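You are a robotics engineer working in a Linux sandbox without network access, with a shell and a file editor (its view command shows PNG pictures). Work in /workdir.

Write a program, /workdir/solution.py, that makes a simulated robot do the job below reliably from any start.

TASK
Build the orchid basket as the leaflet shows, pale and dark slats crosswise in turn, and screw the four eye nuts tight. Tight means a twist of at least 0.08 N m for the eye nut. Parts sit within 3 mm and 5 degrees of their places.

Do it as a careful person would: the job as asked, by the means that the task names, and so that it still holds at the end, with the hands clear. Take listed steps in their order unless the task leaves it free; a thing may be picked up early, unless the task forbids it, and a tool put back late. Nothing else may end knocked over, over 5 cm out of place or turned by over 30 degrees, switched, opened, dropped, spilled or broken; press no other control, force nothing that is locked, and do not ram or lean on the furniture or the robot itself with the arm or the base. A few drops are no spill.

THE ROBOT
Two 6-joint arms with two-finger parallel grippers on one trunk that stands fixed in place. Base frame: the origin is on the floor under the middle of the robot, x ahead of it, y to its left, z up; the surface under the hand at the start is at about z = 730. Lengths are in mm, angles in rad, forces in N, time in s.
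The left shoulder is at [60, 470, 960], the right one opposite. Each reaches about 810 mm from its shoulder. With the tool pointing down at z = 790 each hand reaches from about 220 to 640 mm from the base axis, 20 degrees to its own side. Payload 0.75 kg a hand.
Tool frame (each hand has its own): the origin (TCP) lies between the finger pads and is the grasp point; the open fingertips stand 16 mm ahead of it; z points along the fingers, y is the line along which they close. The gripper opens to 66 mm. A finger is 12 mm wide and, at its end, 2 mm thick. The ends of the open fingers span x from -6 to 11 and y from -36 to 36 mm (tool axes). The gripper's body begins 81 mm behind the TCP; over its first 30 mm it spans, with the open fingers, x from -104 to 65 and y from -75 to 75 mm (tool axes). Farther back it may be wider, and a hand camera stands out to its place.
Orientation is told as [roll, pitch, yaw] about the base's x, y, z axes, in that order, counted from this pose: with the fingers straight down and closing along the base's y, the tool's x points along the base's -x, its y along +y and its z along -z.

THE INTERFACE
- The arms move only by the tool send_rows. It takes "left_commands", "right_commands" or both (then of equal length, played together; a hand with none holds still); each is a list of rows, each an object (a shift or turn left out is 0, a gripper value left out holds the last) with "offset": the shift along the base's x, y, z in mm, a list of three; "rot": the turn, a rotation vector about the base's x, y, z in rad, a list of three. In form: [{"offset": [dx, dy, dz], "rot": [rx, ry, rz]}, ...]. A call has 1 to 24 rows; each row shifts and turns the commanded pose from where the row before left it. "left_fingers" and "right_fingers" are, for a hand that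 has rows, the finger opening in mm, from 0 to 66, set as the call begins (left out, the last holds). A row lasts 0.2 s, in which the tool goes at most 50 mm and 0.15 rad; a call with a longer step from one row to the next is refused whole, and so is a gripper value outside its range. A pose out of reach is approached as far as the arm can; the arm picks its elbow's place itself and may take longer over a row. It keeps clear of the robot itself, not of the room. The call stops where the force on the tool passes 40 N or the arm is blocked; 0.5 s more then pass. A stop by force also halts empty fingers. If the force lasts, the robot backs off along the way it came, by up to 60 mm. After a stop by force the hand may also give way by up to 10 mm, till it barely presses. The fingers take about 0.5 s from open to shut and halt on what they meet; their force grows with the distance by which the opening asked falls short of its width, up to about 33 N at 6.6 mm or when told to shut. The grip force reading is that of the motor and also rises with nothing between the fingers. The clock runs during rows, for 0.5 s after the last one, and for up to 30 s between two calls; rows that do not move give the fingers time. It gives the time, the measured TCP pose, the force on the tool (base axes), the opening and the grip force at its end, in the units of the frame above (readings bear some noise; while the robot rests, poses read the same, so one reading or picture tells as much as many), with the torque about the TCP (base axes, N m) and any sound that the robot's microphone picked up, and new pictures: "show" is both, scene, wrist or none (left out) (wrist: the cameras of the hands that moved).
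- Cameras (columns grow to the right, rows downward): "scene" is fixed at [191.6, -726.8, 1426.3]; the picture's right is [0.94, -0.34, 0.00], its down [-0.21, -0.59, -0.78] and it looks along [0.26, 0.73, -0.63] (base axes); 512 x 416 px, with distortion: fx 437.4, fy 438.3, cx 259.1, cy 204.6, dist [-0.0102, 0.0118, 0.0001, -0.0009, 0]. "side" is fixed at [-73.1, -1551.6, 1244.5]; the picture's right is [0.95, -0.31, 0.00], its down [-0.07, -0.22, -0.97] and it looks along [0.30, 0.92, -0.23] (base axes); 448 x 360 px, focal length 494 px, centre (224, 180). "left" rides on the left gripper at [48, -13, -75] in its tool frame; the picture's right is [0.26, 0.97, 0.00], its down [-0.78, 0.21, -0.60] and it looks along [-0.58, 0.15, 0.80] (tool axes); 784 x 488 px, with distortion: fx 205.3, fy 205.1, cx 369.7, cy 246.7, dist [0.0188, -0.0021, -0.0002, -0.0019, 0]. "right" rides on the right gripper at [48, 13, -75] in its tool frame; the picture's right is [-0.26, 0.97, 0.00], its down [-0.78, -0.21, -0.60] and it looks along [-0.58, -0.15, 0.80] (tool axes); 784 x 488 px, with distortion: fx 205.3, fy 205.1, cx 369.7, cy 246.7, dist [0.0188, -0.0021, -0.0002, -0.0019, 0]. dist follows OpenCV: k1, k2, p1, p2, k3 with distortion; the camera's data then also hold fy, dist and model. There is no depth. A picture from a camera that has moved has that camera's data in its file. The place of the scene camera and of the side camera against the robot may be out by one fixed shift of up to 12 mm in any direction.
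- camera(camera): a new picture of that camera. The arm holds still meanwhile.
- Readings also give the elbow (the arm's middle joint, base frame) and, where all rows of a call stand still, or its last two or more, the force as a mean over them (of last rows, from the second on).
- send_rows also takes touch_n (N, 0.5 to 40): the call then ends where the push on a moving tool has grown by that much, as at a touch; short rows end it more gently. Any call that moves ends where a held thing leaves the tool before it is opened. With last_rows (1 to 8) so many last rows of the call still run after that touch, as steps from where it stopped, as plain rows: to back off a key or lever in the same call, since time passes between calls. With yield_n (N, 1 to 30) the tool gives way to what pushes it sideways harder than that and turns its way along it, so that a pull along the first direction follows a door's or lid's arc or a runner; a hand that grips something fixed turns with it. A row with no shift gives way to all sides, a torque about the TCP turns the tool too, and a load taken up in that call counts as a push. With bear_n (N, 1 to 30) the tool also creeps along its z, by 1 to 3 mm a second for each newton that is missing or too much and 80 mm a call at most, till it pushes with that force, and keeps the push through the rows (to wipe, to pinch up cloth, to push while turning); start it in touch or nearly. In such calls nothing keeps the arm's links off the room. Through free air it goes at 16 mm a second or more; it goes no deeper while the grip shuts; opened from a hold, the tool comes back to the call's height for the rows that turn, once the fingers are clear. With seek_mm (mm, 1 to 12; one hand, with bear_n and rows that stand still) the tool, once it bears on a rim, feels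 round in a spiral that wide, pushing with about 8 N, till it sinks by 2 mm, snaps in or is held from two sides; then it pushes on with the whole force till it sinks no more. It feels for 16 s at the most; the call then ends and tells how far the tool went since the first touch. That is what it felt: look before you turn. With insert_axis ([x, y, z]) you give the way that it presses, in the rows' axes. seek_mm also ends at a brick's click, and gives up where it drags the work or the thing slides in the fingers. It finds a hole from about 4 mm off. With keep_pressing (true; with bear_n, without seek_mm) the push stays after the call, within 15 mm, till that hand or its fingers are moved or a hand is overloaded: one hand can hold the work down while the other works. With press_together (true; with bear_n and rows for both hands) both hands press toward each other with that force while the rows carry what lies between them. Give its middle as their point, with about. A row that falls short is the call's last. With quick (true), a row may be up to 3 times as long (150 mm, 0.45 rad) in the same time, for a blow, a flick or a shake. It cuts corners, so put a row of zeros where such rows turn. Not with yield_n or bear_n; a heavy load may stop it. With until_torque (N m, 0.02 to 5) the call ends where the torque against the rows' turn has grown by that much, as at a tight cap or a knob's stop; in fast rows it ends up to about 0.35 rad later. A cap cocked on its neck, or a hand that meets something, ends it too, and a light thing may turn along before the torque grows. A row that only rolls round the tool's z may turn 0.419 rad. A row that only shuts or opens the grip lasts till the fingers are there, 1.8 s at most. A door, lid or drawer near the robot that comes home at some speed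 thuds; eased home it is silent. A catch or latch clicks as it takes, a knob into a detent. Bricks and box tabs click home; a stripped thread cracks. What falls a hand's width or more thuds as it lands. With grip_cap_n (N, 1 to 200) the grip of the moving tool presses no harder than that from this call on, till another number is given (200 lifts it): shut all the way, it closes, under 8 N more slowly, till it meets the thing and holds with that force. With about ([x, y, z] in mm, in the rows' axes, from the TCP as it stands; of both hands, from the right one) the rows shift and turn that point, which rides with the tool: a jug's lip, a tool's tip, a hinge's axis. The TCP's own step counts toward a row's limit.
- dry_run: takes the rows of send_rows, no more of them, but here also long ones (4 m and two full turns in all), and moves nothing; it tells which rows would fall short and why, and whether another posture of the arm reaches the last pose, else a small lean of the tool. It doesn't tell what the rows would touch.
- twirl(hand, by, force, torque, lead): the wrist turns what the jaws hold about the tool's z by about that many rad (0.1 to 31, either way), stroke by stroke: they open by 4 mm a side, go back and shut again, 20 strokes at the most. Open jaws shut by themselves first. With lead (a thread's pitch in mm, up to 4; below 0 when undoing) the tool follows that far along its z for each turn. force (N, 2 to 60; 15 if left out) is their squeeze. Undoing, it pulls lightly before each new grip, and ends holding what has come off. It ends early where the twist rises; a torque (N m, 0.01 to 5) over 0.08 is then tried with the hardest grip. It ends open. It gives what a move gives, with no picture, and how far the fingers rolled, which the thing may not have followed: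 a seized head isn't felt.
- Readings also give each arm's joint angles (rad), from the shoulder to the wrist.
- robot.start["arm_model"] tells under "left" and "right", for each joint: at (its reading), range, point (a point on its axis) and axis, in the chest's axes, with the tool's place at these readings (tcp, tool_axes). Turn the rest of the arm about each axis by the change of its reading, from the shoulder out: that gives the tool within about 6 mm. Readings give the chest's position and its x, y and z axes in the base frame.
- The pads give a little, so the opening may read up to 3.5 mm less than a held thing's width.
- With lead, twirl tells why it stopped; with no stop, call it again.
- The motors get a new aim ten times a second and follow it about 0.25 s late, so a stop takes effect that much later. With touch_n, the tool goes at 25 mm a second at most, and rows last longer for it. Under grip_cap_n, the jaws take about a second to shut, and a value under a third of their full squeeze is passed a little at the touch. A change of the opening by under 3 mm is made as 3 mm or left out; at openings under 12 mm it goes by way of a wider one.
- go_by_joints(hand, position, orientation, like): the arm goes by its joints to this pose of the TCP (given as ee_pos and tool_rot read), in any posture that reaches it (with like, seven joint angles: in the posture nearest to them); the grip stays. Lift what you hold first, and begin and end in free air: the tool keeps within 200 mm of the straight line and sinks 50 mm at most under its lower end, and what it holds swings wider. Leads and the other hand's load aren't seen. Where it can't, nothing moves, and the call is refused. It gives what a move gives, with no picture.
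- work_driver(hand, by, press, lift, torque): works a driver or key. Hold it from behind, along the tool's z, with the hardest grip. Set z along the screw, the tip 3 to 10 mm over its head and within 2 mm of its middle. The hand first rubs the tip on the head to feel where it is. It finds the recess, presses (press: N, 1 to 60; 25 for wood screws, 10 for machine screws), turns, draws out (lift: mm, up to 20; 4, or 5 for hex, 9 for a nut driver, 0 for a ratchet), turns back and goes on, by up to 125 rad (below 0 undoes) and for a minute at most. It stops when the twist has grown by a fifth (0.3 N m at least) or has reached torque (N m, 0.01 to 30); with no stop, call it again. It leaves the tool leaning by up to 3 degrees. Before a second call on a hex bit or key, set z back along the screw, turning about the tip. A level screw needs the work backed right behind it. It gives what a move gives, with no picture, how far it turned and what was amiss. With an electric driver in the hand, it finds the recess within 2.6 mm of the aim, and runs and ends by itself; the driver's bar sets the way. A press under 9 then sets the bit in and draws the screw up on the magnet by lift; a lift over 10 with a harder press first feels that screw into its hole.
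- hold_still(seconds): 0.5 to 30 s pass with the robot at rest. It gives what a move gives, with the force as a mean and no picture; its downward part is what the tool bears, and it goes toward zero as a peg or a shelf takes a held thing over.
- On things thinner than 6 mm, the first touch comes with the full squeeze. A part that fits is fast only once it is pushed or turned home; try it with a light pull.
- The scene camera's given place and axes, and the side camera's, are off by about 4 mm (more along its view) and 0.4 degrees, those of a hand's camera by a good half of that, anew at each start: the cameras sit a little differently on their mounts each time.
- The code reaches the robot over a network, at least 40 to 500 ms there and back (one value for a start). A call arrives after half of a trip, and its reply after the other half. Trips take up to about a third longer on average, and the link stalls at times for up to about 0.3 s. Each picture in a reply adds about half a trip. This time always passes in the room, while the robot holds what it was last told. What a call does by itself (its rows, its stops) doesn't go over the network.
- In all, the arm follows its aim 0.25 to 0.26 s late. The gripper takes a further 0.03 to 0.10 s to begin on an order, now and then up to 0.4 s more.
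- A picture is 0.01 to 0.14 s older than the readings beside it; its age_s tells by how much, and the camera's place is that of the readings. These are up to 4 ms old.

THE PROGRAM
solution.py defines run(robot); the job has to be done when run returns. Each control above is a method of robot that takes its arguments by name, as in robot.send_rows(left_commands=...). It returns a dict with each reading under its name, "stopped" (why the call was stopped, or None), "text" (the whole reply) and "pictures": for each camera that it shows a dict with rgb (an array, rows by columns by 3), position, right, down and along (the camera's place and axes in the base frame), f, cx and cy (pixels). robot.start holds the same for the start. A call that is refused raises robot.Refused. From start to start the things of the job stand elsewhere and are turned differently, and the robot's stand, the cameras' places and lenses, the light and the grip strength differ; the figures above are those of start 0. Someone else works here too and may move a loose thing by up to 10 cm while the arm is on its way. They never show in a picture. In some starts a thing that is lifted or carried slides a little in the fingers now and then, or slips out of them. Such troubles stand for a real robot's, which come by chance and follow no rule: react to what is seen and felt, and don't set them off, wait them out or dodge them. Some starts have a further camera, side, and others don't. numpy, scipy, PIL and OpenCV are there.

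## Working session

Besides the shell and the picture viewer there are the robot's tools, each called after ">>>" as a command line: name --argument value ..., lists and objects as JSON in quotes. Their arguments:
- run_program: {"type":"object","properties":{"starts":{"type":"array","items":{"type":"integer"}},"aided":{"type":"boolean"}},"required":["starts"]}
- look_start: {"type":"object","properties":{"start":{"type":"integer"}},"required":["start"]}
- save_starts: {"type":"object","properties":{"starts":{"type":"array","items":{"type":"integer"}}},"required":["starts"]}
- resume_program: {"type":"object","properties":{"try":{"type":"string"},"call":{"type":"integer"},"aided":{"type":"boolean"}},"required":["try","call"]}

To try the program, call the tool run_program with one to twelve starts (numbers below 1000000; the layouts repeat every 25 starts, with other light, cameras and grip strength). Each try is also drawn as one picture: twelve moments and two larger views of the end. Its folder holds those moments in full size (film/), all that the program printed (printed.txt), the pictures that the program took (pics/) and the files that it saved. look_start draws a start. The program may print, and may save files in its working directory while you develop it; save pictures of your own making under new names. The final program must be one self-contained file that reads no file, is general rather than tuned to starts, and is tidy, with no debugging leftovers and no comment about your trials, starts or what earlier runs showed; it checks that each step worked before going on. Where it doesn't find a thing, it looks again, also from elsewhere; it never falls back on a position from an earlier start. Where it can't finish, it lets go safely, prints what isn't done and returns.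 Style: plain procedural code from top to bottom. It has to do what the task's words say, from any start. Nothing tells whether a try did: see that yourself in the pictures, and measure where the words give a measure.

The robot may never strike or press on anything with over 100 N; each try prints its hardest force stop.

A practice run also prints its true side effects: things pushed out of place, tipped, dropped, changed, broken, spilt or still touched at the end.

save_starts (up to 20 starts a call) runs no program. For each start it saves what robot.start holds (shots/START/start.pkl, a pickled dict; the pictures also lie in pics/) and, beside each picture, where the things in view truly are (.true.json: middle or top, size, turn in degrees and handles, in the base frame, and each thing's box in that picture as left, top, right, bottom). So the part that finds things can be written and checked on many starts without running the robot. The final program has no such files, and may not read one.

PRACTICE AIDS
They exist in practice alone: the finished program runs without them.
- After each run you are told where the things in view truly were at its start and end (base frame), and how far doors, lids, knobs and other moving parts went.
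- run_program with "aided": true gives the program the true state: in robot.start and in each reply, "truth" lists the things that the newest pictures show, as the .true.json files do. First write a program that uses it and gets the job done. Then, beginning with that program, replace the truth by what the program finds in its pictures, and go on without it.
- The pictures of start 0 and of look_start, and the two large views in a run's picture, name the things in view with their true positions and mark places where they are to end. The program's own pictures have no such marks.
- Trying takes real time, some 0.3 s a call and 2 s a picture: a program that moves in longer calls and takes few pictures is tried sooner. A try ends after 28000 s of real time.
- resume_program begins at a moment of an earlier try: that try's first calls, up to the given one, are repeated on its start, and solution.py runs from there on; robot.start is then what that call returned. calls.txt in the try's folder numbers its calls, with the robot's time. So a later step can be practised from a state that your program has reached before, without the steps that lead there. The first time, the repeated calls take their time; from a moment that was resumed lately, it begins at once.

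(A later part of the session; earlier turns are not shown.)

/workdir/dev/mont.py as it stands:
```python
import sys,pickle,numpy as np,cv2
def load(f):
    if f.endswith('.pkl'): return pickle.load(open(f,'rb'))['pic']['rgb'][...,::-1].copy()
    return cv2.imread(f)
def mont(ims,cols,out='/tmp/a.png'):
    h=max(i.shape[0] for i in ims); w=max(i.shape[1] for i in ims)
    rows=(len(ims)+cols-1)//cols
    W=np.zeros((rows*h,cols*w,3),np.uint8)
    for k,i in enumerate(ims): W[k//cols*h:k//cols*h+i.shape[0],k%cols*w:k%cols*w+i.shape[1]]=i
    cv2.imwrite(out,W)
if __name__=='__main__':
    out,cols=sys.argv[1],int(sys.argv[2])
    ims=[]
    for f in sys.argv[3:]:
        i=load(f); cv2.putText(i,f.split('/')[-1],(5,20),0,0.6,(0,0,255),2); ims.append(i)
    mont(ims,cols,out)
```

```bash
cd /workdir; cat src/p3_see.py
```

```text
# ---------------------------------------------------------------- the parts

MAT = np.array([167., 428])
SLAT = np.array([90., 8, 7])
HOLE, HOLE_RADIUS, PIN_TOP, ROD_TOP = 72., 3., 22., 119.
TIE = np.array([6., 64, 3])
COLLAR_RADIUS, COLLAR_HEIGHT, RING_CENTRE, RING_RADIUS, RING_WIRE = 8.1, 10., 21., 10.5, 2.9
NUT = np.array([RING_RADIUS + RING_WIRE, COLLAR_RADIUS, (RING_CENTRE + RING_RADIUS + RING_WIRE) / 2])
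NUT_DROOP = np.arctan2(COLLAR_RADIUS - RING_WIRE, RING_CENTRE + RING_RADIUS - COLLAR_HEIGHT)


def block(kind, pose, half=SLAT, holes=True):
    return SimpleNamespace(kind=kind, pose=pose, half=half, holes=holes)


def moved(T, blocks):
    return [block(b.kind, T @ b.pose, b.half, b.holes) for b in blocks]


def swollen(blocks, by):
    return [block(b.kind, b.pose, b.half + by, b.holes) for b in blocks]


BASE = ([block('dark', shift(0, y, 7), holes=False) for y in (-HOLE, HOLE)]
        + [block('dark', shift(x, 0, TIE[2]), TIE, False) for x in (-48, 48)])
LAYERS = [[block('pale', lying(x, 0, 21, np.pi / 2)) for x in (-24, 24)]] + [
    [block('dark', shift(0, side, 21 + 14 * n)) if n % 2 else block('pale', lying(side, 0, 21 + 14 * n, np.pi / 2))
     for side in (-HOLE, HOLE)] for n in range(7)]
SEATS = sum(LAYERS, [])
RODS = np.array([[x, y, 0] for x in (-HOLE, HOLE) for y in (-HOLE, HOLE)])


def nut_beads():
    """The eye nut as balls (x, y, z, radius): origin under its collar, ring in the x-z plane."""
    a = np.linspace(0, 2 * np.pi, 40, endpoint=False)
    c, s, one = np.cos(a), np.sin(a), np.ones(40)
    ring = np.c_[RING_RADIUS * c, 0 * c, RING_CENTRE + RING_RADIUS * s, RING_WIRE * one]
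    rims = [np.c_[(COLLAR_RADIUS - 1.5) * c, (COLLAR_RADIUS - 1.5) * s, z * one, 1.5 * one]
            for z in (1.5, COLLAR_HEIGHT - 1.5)]
    core = np.c_[(COLLAR_RADIUS - 4.5) * c, (COLLAR_RADIUS - 4.5) * s, COLLAR_HEIGHT / 2 * one, 4.5 * one][::3]
    return np.concatenate([ring, core] + rims)


def nut_lying(x, y, yaw):
    """The collar's open end is at x, y; the ring lies toward yaw."""
    return (lying(x, y, MAT_Z + COLLAR_RADIUS * np.cos(NUT_DROOP) + COLLAR_HEIGHT * np.sin(NUT_DROOP), yaw)
            @ rot(y=np.pi / 2 + NUT_DROOP) @ rot(z=np.pi / 2))


def standing(nut_pose):
    return nut_pose[2, 2] > 0.9


def on_side(slat_pose):
    return abs(slat_pose[2, 1]) > abs(slat_pose[2, 2])


def resting(thing):
    """The pose in which the thing would rest on the bare mat where it is."""
    T = thing.pose
    if thing.kind == 'nut':
        return T
    quarters = round(np.arctan2(T[2, 1], T[2, 2]) / (np.pi / 2))
    height = 0 if thing.kind == 'base' else SLAT[2 - quarters % 2]
    return lying(T[0, 3], T[1, 3], MAT_Z + height, yaw_of(T)) @ rot(x=quarters * np.pi / 2)


def is_propped(thing):
    """Tells whether a thing lies or leans on others."""
    ends = [[x, y, 0] for x in (-SLAT[0], SLAT[0]) for y in ((-HOLE, HOLE) if thing.kind == 'base' else (0,))]
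    return ((apply(thing.pose, ends) - apply(resting(thing), ends))[:, 2].max() > 5
            or norm(turn_of(inv(resting(thing)) @ thing.pose)) > 0.25)


def base_thing():
    return SimpleNamespace(kind='base', pose=W.base)


def basket():
    return moved(W.base, BASE + W.built)


def loose_slats(but=None):
    return [block(t.kind, t.pose) for t in W.things if t.kind != 'nut' and t is not but]


def loose_nuts(but=None):
    return [block('nut', t.pose @ shift(z=NUT[2]), NUT) for t in W.things if t.kind == 'nut' and t is not but]


# ---------------------------------------------------------------- fitting parts to pictures

def share_of(view, kind):
    """How far each pixel has the colour of this kind of thing, from 0 to 1."""
    def ramp(value, low, high):
        return np.clip((value - low) / (high - low), 0, 1)

    dark = ramp(view.red - 0.75 * view.yellow, 0.02, 0.1) * ramp(view.red, 0.05, 0.13)
    brass = (ramp(view.yellow - 1.6 * view.red, 0.15, 0.27) * ramp(view.yellow, 0.12, 0.42)
             * ramp(view.image[..., 2], 165, 135))
    pale = ramp(view.yellow, 0.13, 0.21) * (1 - dark) * (1 - brass)
    return {'dark': dark, 'nut': brass, 'pale': pale}[kind]


def cast_rays(eye, ways, blocks):
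    """For each ray the kind of the first block that it meets, and after how many times its length."""
    nearest, kinds = np.full(len(ways), np.inf), np.full(len(ways), 'none')
    for b in blocks:
        start, local = apply(inv(b.pose), eye), ways @ b.pose[:3, :3] + 1e-12
        one, other = (-b.half - start) / local, (b.half - start) / local
        enter, leave = np.minimum(one, other).max(1), np.maximum(one, other).min(1)
        hit = (enter < leave) & (enter > 0) & (enter < nearest)
        nearest[hit], kinds[hit] = enter[hit], b.kind
    return kinds, nearest


def outline(b, eye):
    """Points on the block's edges as seen from the eye: where, the edge's way, a way into the block, and the sort.

    Sort 0 is the outline, 1 the rim of a hole, 2 the crease between the top and a side."""
    seen_from, found = apply(inv(b.pose), eye), []
    upward = np.abs(b.pose[2, :3]).argmax()
    for axis in range(3):
        i, j = (axis + 1) % 3, (axis + 2) % 3
        along = np.linspace(2.5 - b.half[axis], b.half[axis] - 2.5, max(2, int(b.half[axis] / 2.5)) + 2 * (axis == 1))
        for si, sj in ((-1, -1), (-1, 1), (1, -1), (1, 1)):
            faces = int(si * seen_from[i] > b.half[i]) + int(sj * seen_from[j] > b.half[j])
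            rows = np.zeros((len(along), 10))
            rows[:, [i, j, 3 + axis, 6 + i, 6 + j]] = si * b.half[i], sj * b.half[j], 1, -si, -sj
            rows[:, axis] = along
            if faces == 1:
                found.append(rows)
            elif faces == 2 and axis != upward:
                other = i + j - upward
                rows[:, [6 + upward, 9]] = 0, 2
                if (abs(seen_from[other]) - b.half[other]) > 0.25 * abs(seen_from[upward]):
                    found.append(rows)
    if b.holes:
        a = np.arange(16) * np.pi / 8
        out, face = np.c_[np.cos(a), np.sin(a), 0 * a], np.sign(seen_from[2]) * b.half[2]
        found += [np.c_[out * HOLE_RADIUS + [x, 0, face], -out[:, 1], out[:, 0], 0 * a, out, 1 + 0 * a]
                  for x in (-HOLE, HOLE)]
    rows = np.concatenate(found)
    return apply(b.pose, rows[:, :3]), rows[:, 3:6] @ b.pose[:3, :3].T, rows[:, 6:9] @ b.pose[:3, :3].T, rows[:, 9]


def visible_edges(view, blocks, others):
    """Edge points of the blocks that the picture should show, each with the colour mix that drops across it."""
    eye = view.pose[:3, 3]
    outlines = [outline(b, eye) for b in blocks]
    points, along, inward, sort = (np.concatenate(x) for x in zip(*outlines))
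    kinds = np.concatenate([[b.kind] * len(o[0]) for b, o in zip(blocks, outlines)])
    pixels, ray = project(view, points), points - eye
    out = np.cross(along, ray)
    out *= (-np.sign((out * inward).sum(1)) / (norm(out) + 1e-9))[:, None]
    out /= (norm(project(view, points + 0.1 * out) - pixels) * 10 + 1e-9)[:, None]
    height, width = view.free.shape
    good = ((sample(view.free, pixels) > 0.99) & (norm(ray) < 430) & (ray @ view.pose[:3, 2] > 15)
            & (np.abs(pixels - [width / 2, height / 2]) < [width / 2 - 5, height / 2 - 5]).all(1))
    points, along, sort, kinds, ray, out = (x[good] for x in (points, along, sort, kinds, ray, out))
    scene = blocks + others
    good = cast_rays(eye, ray, scene)[1] > 1 - 1 / norm(ray)
    inner, near, far = (cast_rays(eye, ray + step * out, scene)[0] for step in (-2.5, 0.5, 2.5))
    good &= (inner == kinds) & (near == far) & ((near == kinds) == (sort > 0)) | (sort == 1)
    mixes = np.array([[1, 0, -0.8], [1, 0, 0], [0, -0.5, -0.5], [0, 1, 0]])
    mix = mixes[np.select([sort == 1, sort == 2, kinds == 'dark', near == 'dark'], [0, 1, 2, 3], 0)]
    return SimpleNamespace(points=points[good], along=along[good], out=out[good], mix=mix[good],
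                           hole=sort[good] == 1, crease=sort[good] == 2)


def seek_edges(view, edges, motion, reach):
    """Looks across each outline point, moved so, for the real edge; gives it, the way out, and whether it is there."""
    points = apply(motion, edges.points)
    pixels = project(view, points)
    along = project(view, points + 0.2 * edges.along) - pixels
    along /= norm(along)[:, None] + 1e-9
    out = np.c_[-along[:, 1], along[:, 0]]
    out *= np.sign(((project(view, points + edges.out) - pixels) * out).sum(1))[:, None]
    steps = np.arange(-reach - 2, reach + 2.1, 0.5)
    line = pixels[:, None] + steps[:, None] * out[:, None]
    sideways = (along * ~edges.hole[:, None])[:, None]
    profile = (sum(sample(view.image, line + k * sideways) for k in (-1.5, 0, 1.5)) / 3 * edges.mix[:, None]).sum(2)
    drop, steps = profile[:, :-4] - profile[:, 4:], steps[2:-2]
    peak = (drop[:, 1:-1] >= drop[:, :-2]) & (drop[:, 1:-1] >= drop[:, 2:])
    k = (drop[:, 1:-1] * peak * np.exp(-0.8 * (steps[1:-1] / reach) ** 2)).argmax(1) + 1
    before, top, after = (drop[np.arange(len(k)), k + d] for d in (-1, 0, 1))
    offset = steps[k] + np.clip(0.25 * (before - after) / np.minimum(before - 2 * top + after, -1e-6), -0.5, 0.5)
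    found = pixels + out * offset[:, None]
    there = (top > 7) & (top >= before) & (top >= after) & (sample(view.free, found + 2 * out) > 0.5)
    return found, out, there, offset


def nudged(T, x, axes, centre=(0, 0, 0)):
    """T shifted by x[:3] and turned about this point of it by x[3:], both along these axes."""
    frame = axes.copy()
    frame[:3, 3] = apply(T, centre)
    return frame @ shift(*x[:3]) @ rot(*x[3:]) @ inv(frame) @ T


ON_MAT = np.array([20, 20, 0.1, 0.001, 0.001, 0.2])
ASLANT = np.array([20, 20, 15, 0.03, 0.2, 0.2])
ANYHOW = np.array([20, 20, 15, 0.2, 0.2, 0.2])
NEAR, FAR = (8, 5, 3, 2, 2), (16, 12, 8, 5, 3, 2, 2)
UNSEEN = 0.45


def fit_blocks(views, T, blocks, others, spread=ON_MAT, reaches=NEAR, axes=np.eye(4)):
    """Moves the blocks as one from pose T onto the pictures' edges, as far as they are free along these axes.

    Gives the pose and the shares of the outline and of the holes' rims that are met; hidden holes count as half met."""
    x = np.zeros(6)
    for step, reach in enumerate(reaches):
        now = nudged(T, x * spread, axes)
        if step in (0, len(reaches) - 2):
            drawn, all_edges = now, [(view, visible_edges(view, moved(now, blocks), others)) for view in views]
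        data, hits, holes = [], [], []
        for view, edges in all_edges:
            if len(edges.points):
                found, out, there, offset = seek_edges(view, edges, now @ inv(drawn), reach)
                hits += list((there & (np.abs(offset) < 1))[~edges.crease])
                holes += list((there & (np.abs(offset) < 1.3))[edges.hole])
                there &= ~(edges.hole | edges.crease) | (reach <= 5)
                data.append((view, apply(inv(drawn), edges.points[there]), found[there], out[there]))
        if sum(len(d[1]) for d in data) < 12:
            return T, 0., 0.
        scale = max(0.5, reach / 4)

        def misfit(x):
            pose = nudged(T, x * spread, axes)
            gaps = np.concatenate([((project(view, apply(pose, points)) - found) * out).sum(1)
                                   for view, points, found, out in data]) / scale
            return np.r_[np.sign(gaps) * np.sqrt(np.log1p(gaps ** 2)), x]

        x = least_squares(misfit, x, max_nfev=8).x
    return nudged(T, x * spread, axes), np.mean(hits), np.mean(holes) if len(holes) > 5 else UNSEEN


def best_of(fits):
    return max(fits, key=lambda fit: fit[1])


def fit_basket_around(views, T, pivot, others, spread):
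    """The best fit of the basket from poses around T, shifted and turned about the pivot."""
    guesses = [shift(*pivot) @ lying(x, y, 0, turn) @ shift(*-pivot) @ T
               for x, y, turn in product((0, -14, 14), (0, -14, 14), (0, -0.12, 0.12))]
    return best_of(fit_blocks(views, guess, BASE + W.built, others, spread) for guess in guesses)


def fit_slat_near(view, guesses, kind, others, spread, axes=np.eye(4)):
    """The best fit of a slat from these poses, by its outline and its holes; the earlier poses are the likelier."""
    fits = []
    for guess in guesses:
        fits.append(fit_blocks([view], guess, [block(kind, shift())], others, spread, NEAR, axes))
        if min(fits[-1][1:]) > 0.7:
            break
    print('  fits', np.array([f[1:] for f in fits]).ravel())  #D
    return fits[np.argmax([met + holes - 0.015 * n for n, (_, met, holes) in enumerate(fits)])]


def nut_patch(view, T, others, size=30):
    """The rays around a nut at T that nothing hides and no other nut meets, and how much brass each shows."""
    eye, centre = view.pose[:3, 3], apply(T, [0, 0, 20])
    ahead = (centre - eye) / norm(centre - eye)
    across = np.cross(ahead, view.pose[:3, 1])
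    across /= norm(across)
    a, b = (g.reshape(-1, 1) for g in np.meshgrid(*[np.arange(-size, size + 0.1, size / 30)] * 2))
    points = (centre + a * across + b * np.cross(ahead, across))[np.hypot(a, b)[:, 0] <= size]
    pixels, ways = project(view, points), points - eye
    kinds, depth = cast_rays(eye, ways, others)
    clear = (sample(view.free, pixels) > 0.99) & (depth > 1) & (kinds != 'nut') & (ahead @ view.pose[:3, 2] > 0.2)
    return eye, (ways / norm(ways)[:, None])[clear], sample(share_of(view, 'nut'), pixels)[clear]


def nut_cover(T, eye, ways, blur):
    """How far a nut at T covers each ray."""
    beads = nut_beads()
    centres = apply(T, beads[:, :3]) - eye
    gap = (np.sqrt(np.maximum((centres ** 2).sum(1) - (ways @ centres.T) ** 2, 0)) - beads[:, 3]).min(1)
    return 0.5 - 0.5 * np.tanh(gap / blur)


def fit_nut(patches, T, spread, blurs=(2., 0.7), axes=np.eye(4)):
    """Moves a nut from pose T onto the brass, as far as it is free along these axes; gives the pose and the overlap."""
    brass = np.concatenate([patch[2] for patch in patches])
    if brass.sum() < 30:
        return T, 0.

    def pose(x):
        return nudged(T, x * spread, axes, (0, 0, 18))

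    def cover(x, blur):
        return np.concatenate([nut_cover(pose(x), eye, ways, blur) for eye, ways, _ in patches])

    x = np.zeros(6)
    for blur in blurs:
        x = least_squares(lambda x: np.r_[cover(x, blur) - brass, x], x, max_nfev=8).x
    drawn = cover(x, blurs[-1])
    return pose(x), np.minimum(drawn, brass).sum() / np.maximum(drawn, brass).sum()


NUT_ON_MAT = np.array([10, 10, 0.3, 0.01, 0.01, 1.])


def find_nut(views, x, y, others):
    """The pose of a nut that lies or stands near x, y, and how well it fits."""
    spot = np.array([x, y, MAT_Z + 8])
    views = sorted(views, key=lambda view: norm(view.pose[:3, 3] - spot))
    patches = [nut_patch(view, shift(x, y, MAT_Z - 8), others, 36) for view in views]
    patches = [patch for patch in patches if len(patch[1]) > 1400][:3]
    if not patches:
        return shift(*spot), 0.
    rough = [(eye, ways[::5], brass[::5]) for eye, ways, brass in patches]
    yaws = np.arange(6) * np.pi / 3
    guesses = [nut_lying(x - 19 * np.cos(a), y - 19 * np.sin(a), a) for a in yaws]
    guesses += [lying(x, y, MAT_Z, a) for a in yaws[:3]]
    best = best_of(fit_nut(rough, T, NUT_ON_MAT, (3., 1.)) for T in guesses)
    return fit_nut(patches, best[0], NUT_ON_MAT, (0.7,))


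def find_nut_on(views, rod):
    """The pose of a nut on this rod, and how well it fits."""
    T = W.base @ shift(*RODS[rod][:2], ROD_TOP - 4.5)
    patches = [nut_patch(view, T, [], 24) for view in nearest_views(views, T, 3)]
    patches = [patch for patch in patches if len(patch[1]) > 1000]
    if not patches:
        return T, 0.
    spread = np.array([1, 1, 4, 0.02, 0.02, 1])
    rough = [(eye, ways[::4], brass[::4]) for eye, ways, brass in patches]
    best = best_of(fit_nut(rough, T @ rot(z=yaw), spread, (3., 1.)) for yaw in np.arange(4) * np.pi / 4)
    return fit_nut(patches, T @ rot(z=yaw_of(inv(T) @ best[0])), spread)


# ---------------------------------------------------------------- finding parts

def top_view(views, kind, top, bottom, hidden_by=()):
    """A map, in cells of 2 mm, of where this colour fills the heights from bottom to top."""
    total, weights = 0, 0.01
    upper, lower = map_points(top, 2), map_points(bottom, 2)
    for view in views:
        share, high, low = share_of(view, kind), project(view, upper), project(view, lower)
        weight = (sample(view.free, high) * sample(view.free, low) > 0.99) * np.exp(-2 * slant(view, upper) ** 2)
        seen = weight > 0.02
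        weight[seen] *= cast_rays(view.pose[:3, 3], upper[seen] - view.pose[:3, 3], hidden_by)[1] > 1
        total = total + np.minimum(sample(share, high), sample(share, low)) * weight * seen
        weights = weights + weight * seen
    return (total / weights).astype(np.float32)


def matches(chart, blocks, least):
    """Places (x, y, yaw) where the map shows these blocks' footprint, best first."""
    cells = np.moveaxis(np.mgrid[-130:131:2, -130:131:2, :1][..., 0], 0, -1)
    best, turned = np.zeros(chart.shape), np.zeros(chart.shape)
    for yaw in np.arange(90) * np.pi / 90:
        gap = np.min([(np.abs(apply(inv(rot(z=yaw) @ b.pose), cells))[..., :2] - b.half[:2]).max(-1)
                      for b in blocks], 0)
        inside, around = gap < -1, (gap > 1.5) & (gap < 6)
        score = cv2.filter2D(chart, -1, (inside / inside.sum() - around / around.sum()).astype(np.float32))
        turned[score > best] = yaw
        best = np.maximum(best, score)
    peaks = np.argwhere((best > least) & (best == cv2.dilate(best, np.ones((7, 7)))))
    return [(*(2 * p + MAP_CORNER), turned[tuple(p)]) for p in sorted(peaks, key=lambda p: -best[tuple(p)])]


def nearest_views(views, T, count=5):
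    def worth(view):
        points = apply(T, [[-80, 0, 0], [0, 0, 0], [80, 0, 0]])
        return (sample(view.free, project(view, points)) / norm(points - view.pose[:3, 3]) ** 2).sum()
    return sorted(views, key=worth)[-count:]


def overlaps(T, blocks):
    """Tells whether most of a slat at T lies within these blocks."""
    points = apply(T, np.outer(np.linspace(-85, 85, 18), [1, 0, 0]))
    inside = sum((np.abs(apply(inv(b.pose), points)) < b.half + 3).all(1) for b in blocks)
    return np.mean(inside > 0) > 0.15


def find_basket(views):
    """Sets W.base from the topmost whole layer's footprint, or from where the basket was."""
    level = BASE + W.built[:len(W.built) // 2 * 2]
    top = max(b.pose[2, 3] for b in level)
    level = BASE if top < 10 else [b for b in level if b.pose[2, 3] == top]
    chart = top_view(views, level[0].kind, MAT_Z + top + 6, MAT_Z + top - 5)
    former = 0 if W.base is None else yaw_of(W.base)
    guesses = [lying(x, y, MAT_Z, former + wrap(yaw - former, np.pi)) for x, y, yaw in matches(chart, level, 0.1)[:6]]
    if W.base is not None:
        guesses.append(resting(base_thing()))
    met = 0
    for spread in (ON_MAT, ANYHOW)[:1 if W.built else 2]:
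        if guesses and met < 0.8:
            T = best_of(fit_blocks(nearest_views(views, T), T, BASE + W.built, [], spread, FAR) for T in guesses)[0]
            T, met, _ = fit_basket_around(nearest_views(views, T), T, T[:3, 3], [], spread)
            print('basket', T[:3, 3], T[2, :3], met)  #D
    if met < 0.7 - 0.01 * len(W.built):
        raise Trouble('the base is not to be seen')
    W.base = T
    if not is_propped(base_thing()):
        W.base = resting(base_thing())


def find_slat(views, kind, T):
    """A slat that lies about so, flat or on its side, on the mat or on other things, with a score for its fit."""
    views, others, found = nearest_views(views, T), basket() + loose_slats(), []
    slat, axes = [block(kind, shift())], rot(z=yaw_of(T))
    flat = lying(*T[:2, 3], MAT_Z + SLAT[2], yaw_of(T))
    leaning = [(shift(z=3) @ flat @ rot(x=roll), ASLANT, NEAR) for roll in (-0.6, 0.6)]
    for guess, spread, reaches in [(flat, ON_MAT, NEAR[1:]), (T, ASLANT, FAR[1:])] + leaning:
        pose, met, holes = fit_blocks(views, guess, slat, others, spread, reaches, axes)
        if holes < 0.25:
            tipped, holes = shift(z=1) @ pose @ rot(x=np.pi / 2), UNSEEN
            pose, met, _ = fit_blocks(views, tipped, slat, others, spread, NEAR[1:], axes)
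        found.append(SimpleNamespace(kind=kind, pose=pose, score=met + holes - 0.15 * bool(found)))
        if met + holes > 1.6:
            break
    slat = max(found, key=lambda thing: thing.score)
    print(kind, slat.pose[:3, 3], round(yaw_of(slat.pose), 2), slat.pose[2, :3], np.array([t.score for t in found]))  #D
    if not is_propped(slat):
        slat.pose = resting(slat)
    return slat


def stray_slat(views, kind):
    """A rough pose for a slat of this kind, from the colour that no known part accounts for."""
    known = swollen(basket() + loose_slats(), 2)
    points = np.stack([map_points(MAT_Z + z, 5) for z in range(8, 135, 6)], 2)
    colours = [sample(share_of(view, kind) * view.free, project(view, points)) > 0.5 for view in views]
    chosen = (sum(colours) > 1) & (np.abs(apply(inv(W.mat), points))[..., :2] < MAT + 30).all(-1)
    points, votes = points[chosen], 0
    for view, coloured in zip(views, colours):
        eye, seen = view.pose[:3, 3], sample(view.free, project(view, points)) > 0.99
        kinds, depth = cast_rays(eye, points - eye, known)
        seen &= (depth > 1) & (slant(view, points) < 1.5)
        votes = votes + seen * np.where(coloured[chosen], kinds != kind, -2)
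    points = points[votes > 1]
    if len(points) < 20:
        return None
    pairs = points[np.random.default_rng(0).integers(len(points), size=(400, 2))]
    near = [norm(np.cross(points - a, b - a)) < 10 * norm(b - a) for a, b in pairs if 40 < norm(b - a) < 190]
    points = points[max(near, key=np.sum, default=slice(None))]
    way = np.linalg.svd(points - points.mean(0), full_matrices=False)[2][0]
    middle = points.mean(0) + way * np.percentile((points - points.mean(0)) @ way, [2, 98]).mean()
    return lying(*middle, np.arctan2(way[1], way[0])) @ rot(y=-np.arcsin(way[2]))


def find_slats(views):
    """Sets W.things to the loose slats in these views."""
    W.things, built = [], basket()

    def admit(slat):
        rivals = [t for t in W.things if overlaps(slat.pose, [block(t.kind, t.pose)])]
        if slat.score > max([1] + [t.score for t in rivals]) and not overlaps(slat.pose, built):
            W.things = [t for t in W.things if not any(t is rival for rival in rivals)] + [slat]

    for kind in ('pale', 'dark'):
        chart = top_view(views, kind, MAT_Z + 13, MAT_Z + 2, built[4:])
        for x, y, yaw in matches(chart, [block(kind, shift())], 0.35):
            if not overlaps(lying(x, y, MAT_Z + SLAT[2], yaw), built + loose_slats()):
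                admit(find_slat(views, kind, lying(x, y, MAT_Z + 2 * SLAT[2], yaw)))
    for kind in ('pale', 'dark'):
        wanted = sum(seat.kind == kind for seat in SEATS[len(W.built):])
        for _ in range(wanted - sum(t.kind == kind and t.score > 1.1 for t in W.things)):
            T = stray_slat(views, kind)
            print('stray', T if T is None else np.r_[T[:3, 3], T[:3, 0]])  #D
            if T is not None:
                admit(find_slat(views, kind, T))
        surplus = sorted((t for t in W.things if t.kind == kind), key=lambda t: -t.score)[wanted:]
        W.things = [t for t in W.things if not any(t is other for other in surplus)]


def find_nuts(views):
    """Adds the loose nuts in these views to W.things, the plainest first."""
    chart, cells = top_view(views, 'nut', MAT_Z + 8, MAT_Z + 8, basket()[4:]), map_points(MAT_Z, 2)[..., :2]
    for _ in range(10):
        blurred = cv2.GaussianBlur(chart, (0, 0), 5)
        if blurred.max() < 0.15:
            break
        spot = cells.reshape(-1, 2)[blurred.argmax()]
        T, met = find_nut(views, *spot, basket() + loose_slats() + loose_nuts())
        print('nut', T[:3, 3], T[:3, 2], round(met, 2), blurred.max())  #D
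        if met > 0.4:
            W.things.append(SimpleNamespace(kind='nut', pose=T))
            spot = apply(T, [0, 0, NUT[2]])[:2]
        chart[norm(cells - spot) < 21] = 0


def find_mat(views):
    """Sets W.mat to the pose at which the mat's outline takes in the most of its colour."""
    points, total, weights = map_points(MAT_Z, 2), 0, 0.01
    for view in views:
        pixels = project(view, points)
        weight = (sample(view.free, pixels) > 0.99) * np.exp(-2 * slant(view, points) ** 2)
        total, weights = total + sample(is_mat(view), pixels) * weight, weights + weight
    cells, middles, best = points[total / weights > 0.5], np.arange(-200, 700), 0
    for yaw in np.arange(-0.2, 0.2, 0.004):
        turned, middle = apply(rot(z=-yaw), cells)[:, :2], []
        for row, half in zip(np.sort(turned, 0).T, MAT):
            counts = np.searchsorted(row, middles + half) - np.searchsorted(row, middles - half)
            middle.append(middles[counts.argmax()])
        count = (np.abs(turned - middle) < MAT).all(1).sum()
        if count > best:
            best, W.mat = count, rot(z=yaw) @ shift(*middle, MAT_Z)
    if best < 15000:
        raise Trouble('the mat is not to be seen')
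```

```bash
cd /workdir; ls runs | tail -15; cat dev/env.py dev/show.py; grep -n "v060\|v061\|v062\|v063\|v064\|v065\|v078\|v079" runs/036_start94/log.txt; awk '/v058/,/v082/' runs/036_start94/log.txt | grep -v "^  go" | cut -c1-220
```

```text
031_start85
031_start86
031_start87
036_start76
036_start88
036_start89
036_start90
036_start91
036_start92
036_start93
036_start94
036_start95
036_start96
036_start97
036_start98
import glob,pickle,json,time,sys,os
for _f in sorted(glob.glob(os.environ.get('SRC','/workdir/src')+'/p*.py')): exec(compile(open(_f).read(),_f,'exec'))
np.set_printoptions(precision=2,suppress=True,linewidth=200)
sys.path.insert(0,'/workdir/dev')
from mont import mont
def reset():
    W.errors={h:np.zeros(15) for h in HANDS}; W.cast={h:(0,0) for h in HANDS}; W.mat_colours={h:[] for h in HANDS}; W.base=None; W.turns={}
reset()
def oldview(f):
    d=pickle.load(open(f,"rb")); W.reply=d['st']; return make_view(d['h'],d['pic'],read_joints(d['h']))
def bgr(v): return np.clip(v.image[...,::-1],0,255).astype(np.uint8).copy()
_cols={}
def newview(f,cal=False):
    d=pickle.load(open(f,"rb")); W.reply=d['st']; d['pic']['rgb']=cv2.imdecode(d['pic']['rgb'],1)
    if cal: W.errors=d['errors']
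    for k,v in d.get('state',{}).items(): setattr(W,k,v)
    if 'mat_colours' not in d.get('state',{}) and 'balanced' in globals():
        r=os.path.dirname(f)
        if r not in _cols:
            W.mat_colours={h:[] for h in HANDS}
            fs=sorted(glob.glob(r+'/v*.pkl'))
            for g in fs[:14]+fs[14:200:8]:
                e=pickle.load(open(g,'rb')); balanced(e['h'],cv2.imdecode(e['pic']['rgb'],1).astype(np.float32))
            _cols[r]=W.mat_colours
        W.mat_colours={h:list(_cols[r][h]) for h in HANDS}
    v=make_view(d['h'],d['pic'],read_joints(d['h'])); v.st=d['st']; return v
def surveyviews(run,n=14):
    reset(); 
    if os.path.exists(run+'/err.pkl'): W.errors=pickle.load(open(run+'/err.pkl','rb'))
    else: W.errors=pickle.load(open(sorted(glob.glob(run+'/v*.pkl'))[n],'rb'))['errors']
    return [newview(f) for f in sorted(glob.glob(run+'/v*.pkl'))[:n]]
def draw(v,blocks=(),others=(),nuts=(),k=2):
    im=cv2.resize(bgr(v),None,fx=k,fy=k,interpolation=cv2.INTER_CUBIC)
    f=lambda p:(int((p[0]+.5)*k),int((p[1]+.5)*k))
    if blocks:
        e=visible_edges(v,list(blocks),list(others))
        if len(e.points):
            q,o,th,off=seek_edges(v,e,np.eye(4),2)
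            for p,t,d in zip(project(v,e.points),th,off): cv2.circle(im,f(p),1,(0,255,0) if t and abs(d)<.5 else (0,255,255) if t and abs(d)<1 else (0,0,255),-1)
    for T in nuts:
        b=nut_beads()
        for p in project(v,apply(T,b[:,:3])): cv2.circle(im,f(p),1,(255,0,0),-1)
    return im
def survey_at(run,last,n=14):
    vs=[newview('/workdir/runs/%s/v%03d.pkl'%(run,k),True) for k in range(last-n+1,last+1)]
    return vs
def topimage(vs,z):
    pts=map_points(z,1); tot=0; wt=1e-6
    for v in vs:
        px=project(v,pts); w=(sample(v.free,px)>0.99)*np.exp(-8*slant(v,pts)**2)
        tot=tot+sample(v.image,px)*w[...,None]; wt=wt+w
    return np.clip(tot/wt[...,None],0,255).astype(np.uint8)[...,::-1].copy()
def find_things(vs): find_slats(vs); find_nuts(vs)
# python3 dev/show.py RUN n n n ... : montage of kept views with the model drawn in
exec(open('/workdir/dev/env.py').read())
args=sys.argv[2:]; crop=None; plain='plain' in args; cols=2
for a in args:
    if ',' in a: crop=list(map(int,a.split(',')))
    if a.startswith('c'): cols=int(a[1:])
ims=[]
for n in [a for a in args if a.isdigit()]:
    v=newview('/workdir/runs/%s/v%03d.pkl'%(sys.argv[1],int(n)),True); k=2 if crop else 1
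    im=draw(v,() if plain else basket()+loose_slats(),(),() if plain else [t.pose for t in W.things if t.kind=='nut'],k) if W.base is not None else bgr(v)
    if crop: im=im[2*crop[1]:2*crop[3],2*crop[0]:2*crop[2]].copy()
    cv2.putText(im,n,(5,20),0,0.6,(0,0,255),2); ims.append(im)
cv2.imwrite('/tmp/a.png',np.vstack([np.hstack((ims+[ims[0]*0]*5)[i:i+cols]) for i in range(0,len(ims),cols)]))
346:[v060 call 218 t=415 cpu=40]
351:[v061 call 223 t=419 cpu=40]
358:[v062 call 227 t=429 cpu=40]
366:[v063 call 236 t=437 cpu=41]
374:[v064 call 239 t=444 cpu=41]
380:[v065 call 245 t=459 cpu=41]
407:[v078 call 263 t=526 cpu=42]
430:[v079 call 266 t=556 cpu=64]
[v058 call 214 t=403 cpu=40]
  fits [0.85 0.94]
held dark [ -0.45  -0.16  -1.45  -3.71 -56.66  -2.03] 0.85 (array([1.3, 0.6, 4.2]), array([ 0.16,  0.24, -0.02]), 14.7, 32.9)
sight base [369.46 225.07 738.38] [ 0.    0.5  -0.1  -0.01  0.13  0.43] 0.96
gaps [0.58 0.01 0.58 0.87] [-9.5  -9.87]
lowered 15.0 [-0.75 -1.14  1.68  0.93 -2.15  1.26] (array([ 1.8, -2.1,  4.4]), array([0.19, 0.22, 0.05]), 14.7, 33.4)
[v059 call 217 t=410 cpu=40]
seated [ 0.82 -1.86  2.63  0.8  -1.47  0.1 ] 0.64
== pick left dark [570.18 218.12 745.94] lean 0.0 [-27.   0.  11.]
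[v060 call 218 t=415 cpu=40]
  fits [0.97 1.  ]
sight dark [569.88 218.12 745.97] [-0.3  -0.    0.03  0.03 -0.03  0.29] 1.17
  settle [ 1.57 -1.48  6.38] [ -0.51 -10.92  -1.47  -1.77   1.67   1.  ]
  settle [-0.32  0.11  0.03] [ 0.33 -3.37  6.55 -1.33 -5.87  1.52]
[v061 call 223 t=419 cpu=40]
  fits [0.97 1.  ]
sight dark [569.39 218.47 745.15] [-0.49  0.35 -0.82  0.31  0.1  -0.43] 1.17
closed [-0.19  0.21  0.23] [ 0.49 -0.11  0.67  1.31 -1.01 -0.63] (array([0.2, 1. , 6.2]), array([ 0.1 ,  0.23, -0.04]), 14.7, 33.1)
== slat 5
[v062 call 227 t=429 cpu=40]
  fits [0.86 0.97]
held dark [ 0.91  0.31  1.93  1.91 -3.32 -3.3 ] 0.86 (array([11.5, -5.8, -1.9]), array([0.09, 0.25, 0.03]), 14.7, 33.4)
sight base [368.38 224.04 738.69] [ 1.02 -1.08  0.32 -0.13 -0.97  0.13] 0.82
  settle [-0.26  0.49 -1.92 -0.38  0.49 -2.02] [ 0.97  3.06  2.19 -0.79 -2.53  2.09]
  settle [-0.73  0.34 -2.1   0.24  0.35 -2.23] [-0.02  2.37  4.05  0.35 -5.23 -6.88]
  settle [-0.11 -0.01 -0.68 -0.17 -0.01 -0.53] [ 0.43  0.63  1.26 -1.36 -1.91  1.42]
lag -0.9322171390674612 [1.5 0.1 4.4]
[v063 call 236 t=437 cpu=41]
  fits [0.93 0.94]
held dark [ 0.65  0.16  1.45  2.41 -6.9  -3.71] 0.93 (array([ 2.5, -0.1,  4.3]), array([0.08, 0.3 , 0.  ]), 14.7, 32.7)
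sight base [368.1  224.11 738.53] [-0.07 -0.28 -0.16  0.83 -0.04  0.14] 0.81
gaps [-0.21 -0.09 -0.21 -0.12] [-10.08  -9.46]
lowered 15.0 [ 0.11  0.71 -1.43 -0.12 -0.48 -4.19] (array([-1.1,  2. ,  5.1]), array([0.04, 0.3 , 0.02]), 14.7, 32.8)
[v064 call 239 t=444 cpu=41]
seated [-0.91  0.21 19.86 -1.35  1.07  8.74] 0.82
TROUBLE a slat is not in its seat 239 
[v065 call 245 t=459 cpu=41]
[v066 call 246 t=463 cpu=41]
[v067 call 247 t=466 cpu=41]
[v068 call 249 t=473 cpu=41]
[v069 call 251 t=482 cpu=41]
[v070 call 252 t=486 cpu=41]
[v071 call 253 t=489 cpu=41]
[v072 call 255 t=495 cpu=41]
[v073 call 256 t=500 cpu=41]
[v074 call 257 t=503 cpu=42]
[v075 call 259 t=510 cpu=42]
[v076 call 261 t=518 cpu=42]
[v077 call 262 t=523 cpu=42]
[v078 call 263 t=526 cpu=42]
basket [367.91 223.93 738.94] [-0.  0.  1.] 0.7289215686274509
seated [-0.64 -0.34 19.54 -1.12  1.1   7.82] 0.75
pale [ 521.94 -291.79  746.02] -0.0 [-0. -0.  1.] [1.97]
pale [ 522.02 -247.79  745.86] -0.0 [-0. -0.  1.] [1.84]
pale [ 521.92 -335.99  745.84] -0.0 [-0. -0.  1.] [1.83]
pale [ 522.1  -203.93  745.78] -0.0 [ 0. -0.  1.] [1.91]
pale [ 522.2  -159.95  745.82] -0.0 [-0. -0.  1.] [1.8]
pale [522.96 438.02 745.76] -0.0 [-0.  0.  1.] [1.91]
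dark [ 521.92 -380.02  745.72] -0.0 [-0. -0.  1.] [1.89]
dark [570.72 261.63 745.81] -0.01 [0. 0. 1.] [1.99]
dark [570.81 305.33 745.85] -0.01 [0. 0. 1.] [1.85]
dark [ 522.24 -115.96  745.94] -0.0 [-0.  0.  1.] [1.69]
stray [441.14 222.48 782.85  -0.02  -1.     0.  ]
dark [440.32 224.77 787.58] -1.55 [-0.08 -0.02  1.  ] [1.03 1.13 0.64 0.7 ]
nut [361.31 420.08 748.81] [ 0.86  0.45 -0.24] 0.6 0.5140859
nut [ 350.15 -203.25  749.11] [-0.62  0.75 -0.23] 0.88 0.49791226
nut [395.35 394.85 748.84] [-0.28 -0.93 -0.23] 0.71 0.49677894
nut [ 351.86 -351.27  749.29] [-0.29  0.93 -0.23] 0.92 0.45965934
plan work dark [440.32 224.77] [442.03   7.23]
== pick left dark [440.32 224.77 787.58] lean 0 [-24.   0.  11.]
[v079 call 266 t=556 cpu=64]
  fits [0.83 0.62 0.72 0.38 0.72 0.41 0.51 0.   0.71 0.41 0.51 0.   0.61 0.12 0.83 0.62 0.82 0.59 0.71 0.38 0.43 0.5  0.7  0.41 0.81 0.59]
sight dark [440.21 224.79 788.38] [-0.09 -0.12  0.79  7.04 -2.12 -3.67] 0.83
  settle [ 1.17 -0.17  1.52] [ 0.99 -2.89 -1.07  0.21 -1.59  0.26]
  settle [-0.14 -0.09 -0.21] [-1.18 -0.28  1.4   2.2  -1.86 -1.4 ]
[v080 call 271 t=561 cpu=65]
  fits [0.8  0.62 0.8  0.62 0.73 0.5  0.81 0.62 0.59 0.16 0.52 0.   0.55 0.06 0.39 0.5  0.47 0.44 0.4  0.5  0.39 0.44 0.39 0.47 0.43 0.5 ]
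sight dark [440.67 225.02 788.21] [-0.21  0.46 -0.18 12.01 -0.04 -0.  ] 0.8
closed [-0.1   0.12  0.08] [ 0.1  -0.32  1.22 -0.79  0.68 -1.02] (array([-2.5,  3.2,  4.4]), array([-0.27, -0.2 ,  0.04]), 14.7, 33.1)
== put [442.03   7.23 746.  ] -0.79
[v081 call 275 t=572 cpu=66]
  fits [0.65 0.34 0.65 0.34 0.62 0.47 0.57 0.41 0.57 0.34 0.57 0.41 0.43 0.   0.37 0.12 0.64 0.34 0.64 0.38 0.53 0.41 0.61 0.38 0.54 0.41 0.44 0.   0.43 0.16]
held dark [-0.76  0.58 -0.69 -1.5   3.2   2.79] 0.62 (array([ 2.3, -2. ,  4. ]), array([ 0.26,  0.18, -0.04]), 14.7, 33.5)
strange 6360
TROUBLE something has been moved 275 
  settle [ 2.02 -0.31  4.47] [ 0.88 -2.99 -9.32  1.39  5.21  0.3 ]
  settle [0.23 0.1  0.07] [ 0.85 -4.03  7.77 -1.68 -8.   -1.48]
feel 36 -0.22391237610668213 [ 4.  -0.9  3.6]
feel 32 -0.8662675868338283 [-0.5  0.4  3.8]
feel 28 -0.04957449355265453 [ 2.3 -1.6  2.5]
feel 24 -2.270042317960929 [-6.2  5.   2.8]
feel 20 -1.1619440221519426 [-1.9  1.4  3.5]
feel 16 -0.8454636194346676 [ 3.4 -1.4  2.4]
feel 12 0.8669960693497387 [-0.3  1.5  3.4]
feel 8 0.6682076209420984 [-5.4  4.4  4.5]
feel 4 0.6716992336325802 [-5.3  5.   5.9]
feel 0 1.1629537340423894 [-5.7  4.3  5.4]
[v082 call 298 t=611 cpu=67]
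```

```bash
cd /workdir; cat /tmp/tz.py; grep -n "STOP" runs/036_start92/log.txt; grep -n TROUBLE runs/036_start9*/log.txt runs/036_start88/log.txt runs/036_start89/log.txt runs/036_start76/log.txt | cut -c1-150
```

```text
exec(open('/workdir/dev/env.py').read())
for run in ('036_start91','036_start95','036_start76'):
    W.quiet=1
    vs=[newview('/workdir/runs/%s/v%03d.pkl'%(run,k)) for k in range(1,15)]
    W.errors=pickle.load(open('/workdir/runs/%s/v016.pkl'%run,'rb'))['errors']; W.mat=pickle.load(open('/workdir/runs/%s/v016.pkl'%run,'rb'))['state']['mat']
    for v in vs: v.pose=camera_pose(v,W.errors[v.hand])
    out=[]
    for z in np.arange(726,743,1.):
        pts=map_points(z,1); loc=apply(inv(W.mat),pts)
        reg=(loc[...,0]>-MAT[0]-28)&(loc[...,0]<MAT[0])&(np.abs(loc[...,1])<MAT[1]+100)&((loc[...,0]<-MAT[0]-8)|(np.abs(loc[...,1])>MAT[1]+8))
        A=[];M=[]
        for v in vs:
            px=project(v,pts); g=np.log(sample(v.image,px).sum(2)+10); g=cv2.GaussianBlur(g,(0,0),1)-cv2.GaussianBlur(g,(0,0),3)
            A.append(g); M.append(reg&(sample(v.free,px)>0.99)&(slant(v,pts)<1))
        num=d1=d2=0
        for i in range(14):
            for j in range(i):
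                m=M[i]&M[j]; a,b=np.clip(A[i][m],-.03,.03),np.clip(A[j][m],-.03,.03); num+=a@b; d1+=a@a; d2+=b@b
        out.append(num/np.sqrt(d1*d2))
    print(run,np.array(out),726+np.argmax(out))
1595:STOP 1239 stopped in row 1 (right hand): the force on the tool passed its limit at 42 N (the readings are from after the stop); the commanded pose is now the measured one
runs/036_start90/log.txt:510:TROUBLE a move was stopped 357 
runs/036_start90/log.txt:1297:TROUBLE a nut is not on its rod 986 
runs/036_start90/log.txt:1738:TROUBLE a move was stopped 1372 
runs/036_start90/log.txt:1831:TROUBLE a move was stopped 1437 
runs/036_start91/log.txt:105:TROUBLE a move was stopped 46 
runs/036_start91/log.txt:367:TROUBLE a move was stopped 219 
runs/036_start91/log.txt:805:TROUBLE a move was stopped 534 
runs/036_start91/log.txt:928:TROUBLE a move was stopped 606 
runs/036_start91/log.txt:1802:TROUBLE the fingers have missed a part 1358 
runs/036_start91/log.txt:1848:TROUBLE the fingers have missed a part 1393 
runs/036_start91/log.txt:1897:TROUBLE the fingers have missed a part 1431 
runs/036_start91/log.txt:1942:TROUBLE the fingers have missed a part 1464 
runs/036_start91/log.txt:1988:TROUBLE the fingers have missed a part 1497 
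runs/036_start91/log.txt:2041:TROUBLE the fingers have missed a part 1532 
runs/036_start91/log.txt:2101:TROUBLE the fingers have missed a part 1568 
runs/036_start91/log.txt:2157:TROUBLE the fingers have missed a part 1608 
runs/036_start91/log.txt:2213:TROUBLE the fingers have missed a part 1649 
runs/036_start91/log.txt:2269:TROUBLE the fingers have missed a part 1690 
runs/036_start91/log.txt:2325:TROUBLE the fingers have missed a part 1730 
runs/036_start91/log.txt:2381:TROUBLE the fingers have missed a part 1770 
runs/036_start92/log.txt:360:TROUBLE a part is not where it was 230 
runs/036_start93/log.txt:875:TROUBLE a part is not where it was 595 
runs/036_start93/log.txt:1274:TROUBLE a nut has slid in the fingers 930 
runs/036_start93/log.txt:1562:TROUBLE a nut has slid in the fingers 1185 
runs/036_start93/log.txt:1629:TROUBLE a nut has slid in the fingers 1238 
runs/036_start93/log.txt:1914:TROUBLE a nut has slid in the fingers 1497 
runs/036_start93/log.txt:1980:TROUBLE a nut has slid in the fingers 1550 
runs/036_start93/log.txt:2046:TROUBLE a nut has slid in the fingers 1603 
runs/036_start94/log.txt:376:TROUBLE a slat is not in its seat 239 
runs/036_start94/log.txt:446:TROUBLE something has been moved 275 
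runs/036_start94/log.txt:554:TROUBLE the basket is out of reach 348 
runs/036_start94/log.txt:604:TROUBLE the basket is out of reach 373 
runs/036_start94/log.txt:652:TROUBLE the basket is out of reach 393 
runs/036_start94/log.txt:700:TROUBLE the basket is out of reach 413 
runs/036_start94/log.txt:740:TROUBLE the base is not to be seen 435 
runs/036_start94/log.txt:772:TROUBLE the base is not to be seen 457 
runs/036_start94/log.txt:820:TROUBLE the basket is out of reach 479 
runs/036_start94/log.txt:868:TROUBLE the basket is out of reach 501 
runs/036_start94/log.txt:916:TROUBLE the basket is out of reach 521 
runs/036_start94/log.txt:964:TROUBLE the basket is out of reach 541 
runs/036_start97/log.txt:746:TROUBLE a move was stopped 522 
runs/036_start97/log.txt:1666:TROUBLE a move was stopped 1325 
runs/036_start97/log.txt:1778:TROUBLE a nut has slid in the fingers 1413 
runs/036_start98/log.txt:233:TROUBLE a move was stopped 135 
runs/036_start98/log.txt:860:TROUBLE a move was stopped 587 
runs/036_start98/log.txt:1072:TROUBLE a move was stopped 745 
runs/036_start88/log.txt:166:TROUBLE the site cannot be cleared 82 
runs/036_start89/log.txt:237:TROUBLE a move was stopped 141 
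runs/036_start89/log.txt:580:TROUBLE a move was stopped 373 
```

```bash
cd /workdir; sed -n 1570,1610p runs/036_start92/log.txt | cut -c1-220; ls runs/036_start92 | grep -v pkl; sed -n 1232,1242p runs/036_start92/calls.txt | cut -c1-400
```

```text
[v294 call 1224 t=2028 cpu=135]
sight base [324.83 278.22 739.24] [ 0.11  0.28 -0.12  0.19  0.84  1.07] 0.84
 step 46.55 (array([-0.6,  3.2, 14.1]), array([0.05, 0.21, 0.17]), 5.2, 32.5) yaw 0.005
[v295 call 1226 t=2030 cpu=135]
sight base [324.84 278.09 739.73] [ 0.13  0.01  0.49 -0.18  1.6   0.55] 0.89
 step 46.72 (array([-3.1,  2.3,  9.3]), array([-0.11, -0.17,  0.13]), 5.2, 32.9) yaw 0.005
[v296 call 1228 t=2030 cpu=135]
sight base [325.26 277.96 739.59] [ 0.12  0.43 -0.14  0.28 -3.16 -0.32] 0.92
 step 46.85 (array([-1.2,  1.5, 11.2]), array([-0.1 ,  0.13,  0.31]), 5.2, 32.9) yaw 0.005
[v297 call 1230 t=2032 cpu=135]
sight base [324.69 278.21 739.51] [-0.23 -0.58 -0.08 -0.62 -2.03  0.16] 0.87
 step 47.01 (array([-2.9,  3.8, 10. ]), array([-0.15, -0.13,  0.27]), 5.3, 32.5) yaw 0.005
  go left [250.32 208.86 925.62] [-0.94 -0.02  2.05  0.01  1.1   0.51] [-0.5   0.06  2.35]
[v298 call 1232 t=2036 cpu=135]
sight base [324.81 278.16 739.78] [ 0.05  0.12  0.27 -2.91  1.22  1.28] 0.81
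nut on 2 [-0.59  0.73 -5.01] [-0.01 -0.    1.  ] -1.37 0.85 turned 47.0
plan work nut [ 276.03 -362.39] [ 330.26 -186.32]
== pick right nut [ 276.03 -362.39  749.87] lean 0 [-0.04  9.91 21.73]
  go left [270. 440. 980.] [-0.14 -0.46  2.28  0.01  1.32 -0.14] [-1.34 -0.78  2.22]
  go right [ 293.04 -346.27  804.5 ] [ 0.48  0.12  2.42  0.03  0.59 -0.29] [-0.76  1.8  -2.86]
[v299 call 1234 t=2046 cpu=136]
sight nut [ 276.56 -362.57  749.36] [-0.49 -0.44  0.37 -2.57 -0.23  0.71] 0.84
  settle [ 0.05 -0.01 -0.77] [ -3.02   4.66  -3.34   8.33   3.21 -16.02]
[v300 call 1237 t=2048 cpu=137]
sight nut [ 276.2  -362.72  749.39] [ 0.14 -0.06 -0.36 -1.77  7.7  -1.82] 0.83
STOP 1239 stopped in row 1 (right hand): the force on the tool passed its limit at 42 N (the readings are from after the stop); the commanded pose is now the measured one
closed [-0.4   1.04  2.95] [ 0.11  1.15 -3.54 -4.5   1.58 -3.39] (array([-0.9,  0.6, -0.4]), array([-0.1 ,  0.11,  0.06]), 27.0, 31.0)
  go right [ 293.07 -346.49  804.12] [ 0.48  0.12  2.42  0.03  0.58 -0.31] [ 0.52 -0.49  1.5 ]
== put [ 330.26 -186.32  749.87] 3.14
  go right [ 330.35 -162.89  804.5 ] [ 0.84  0.46  1.84  0.03  0.83 -0.74] [1.33 0.18 0.21]
[v301 call 1243 t=2057 cpu=137]
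held nut [  -0.39   -2.06   -1.04 -100.55   33.93  -26.26] 0.85 (array([-4.2, -4.6,  4.2]), array([-0.15,  0.2 , -0.06]), 27.0, 31.3)
  settle [-0.05  0.86  0.37] [ 2.3  -0.21 -1.39 -2.59  0.11  3.74]
down [ 0.21  0.05  0.07  1.66 -0.52 -1.21] (array([1.2, 2.3, 3.4]), array([-0.22,  0.15,  0.  ]), 27.0, 31.1)
  go right [ 330.3  -163.1   807.44] [ 0.84  0.45  1.84  0.03  0.84 -0.74] [-1.04 -1.41 -0.84]
[v302 call 1248 t=2064 cpu=138]
sight nut [ 330.88 -186.58  749.35] [-0.63 -0.57 -0.13 -3.24 40.62 -8.68] 0.84
== pick left nut [ 330.88 -186.58  749.35] lean 0.78 [-0.03 12.31 22.56]
  go right [ 270. -440.  980.] [ 0.14 -0.46  2.29  0.03  1.3   0.12] [2.81 0.82 1.84]
  go left [ 329.95 -161.83  806.2 ] [-1.08  1.    1.   -0.66  0.52  0.94] [-2.74 -1.08 -3.68]
[v303 call 1251 t=2077 cpu=139]
calls.txt
film
film.png
log.txt
pics
printed.txt
solution.py
1232 2036.1 s send_rows
1233 2041.7 s send_rows
1234 2045.8 s send_rows
1235 2047.3 s go_by_joints
1236 2048.2 s go_by_joints
1237 2048.2 s camera
1238 2049.6 s go_by_joints
1239 2050.4 s send_rows
1240 2051.2 s go_by_joints
1241 2052.2 s send_rows
1242 2053.6 s send_rows
```

```bash
cd /workdir; sed -i 's/    print(run/    _bi.print(run/' /tmp/tz.py; timeout 550 python3 /tmp/tz.py
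```

```text
036_start91 [0.49 0.53 0.57 0.58 0.57 0.54 0.49 0.44 0.38 0.32 0.28 0.24 0.21 0.19 0.18 0.17 0.17] 729
036_start95 [0.49 0.57 0.64 0.68 0.7  0.69 0.66 0.6  0.53 0.45 0.37 0.29 0.23 0.18 0.14 0.12 0.1 ] 730
036_start76 [0.58 0.66 0.73 0.78 0.8  0.79 0.76 0.71 0.63 0.55 0.47 0.39 0.32 0.26 0.21 0.18 0.16] 730
```

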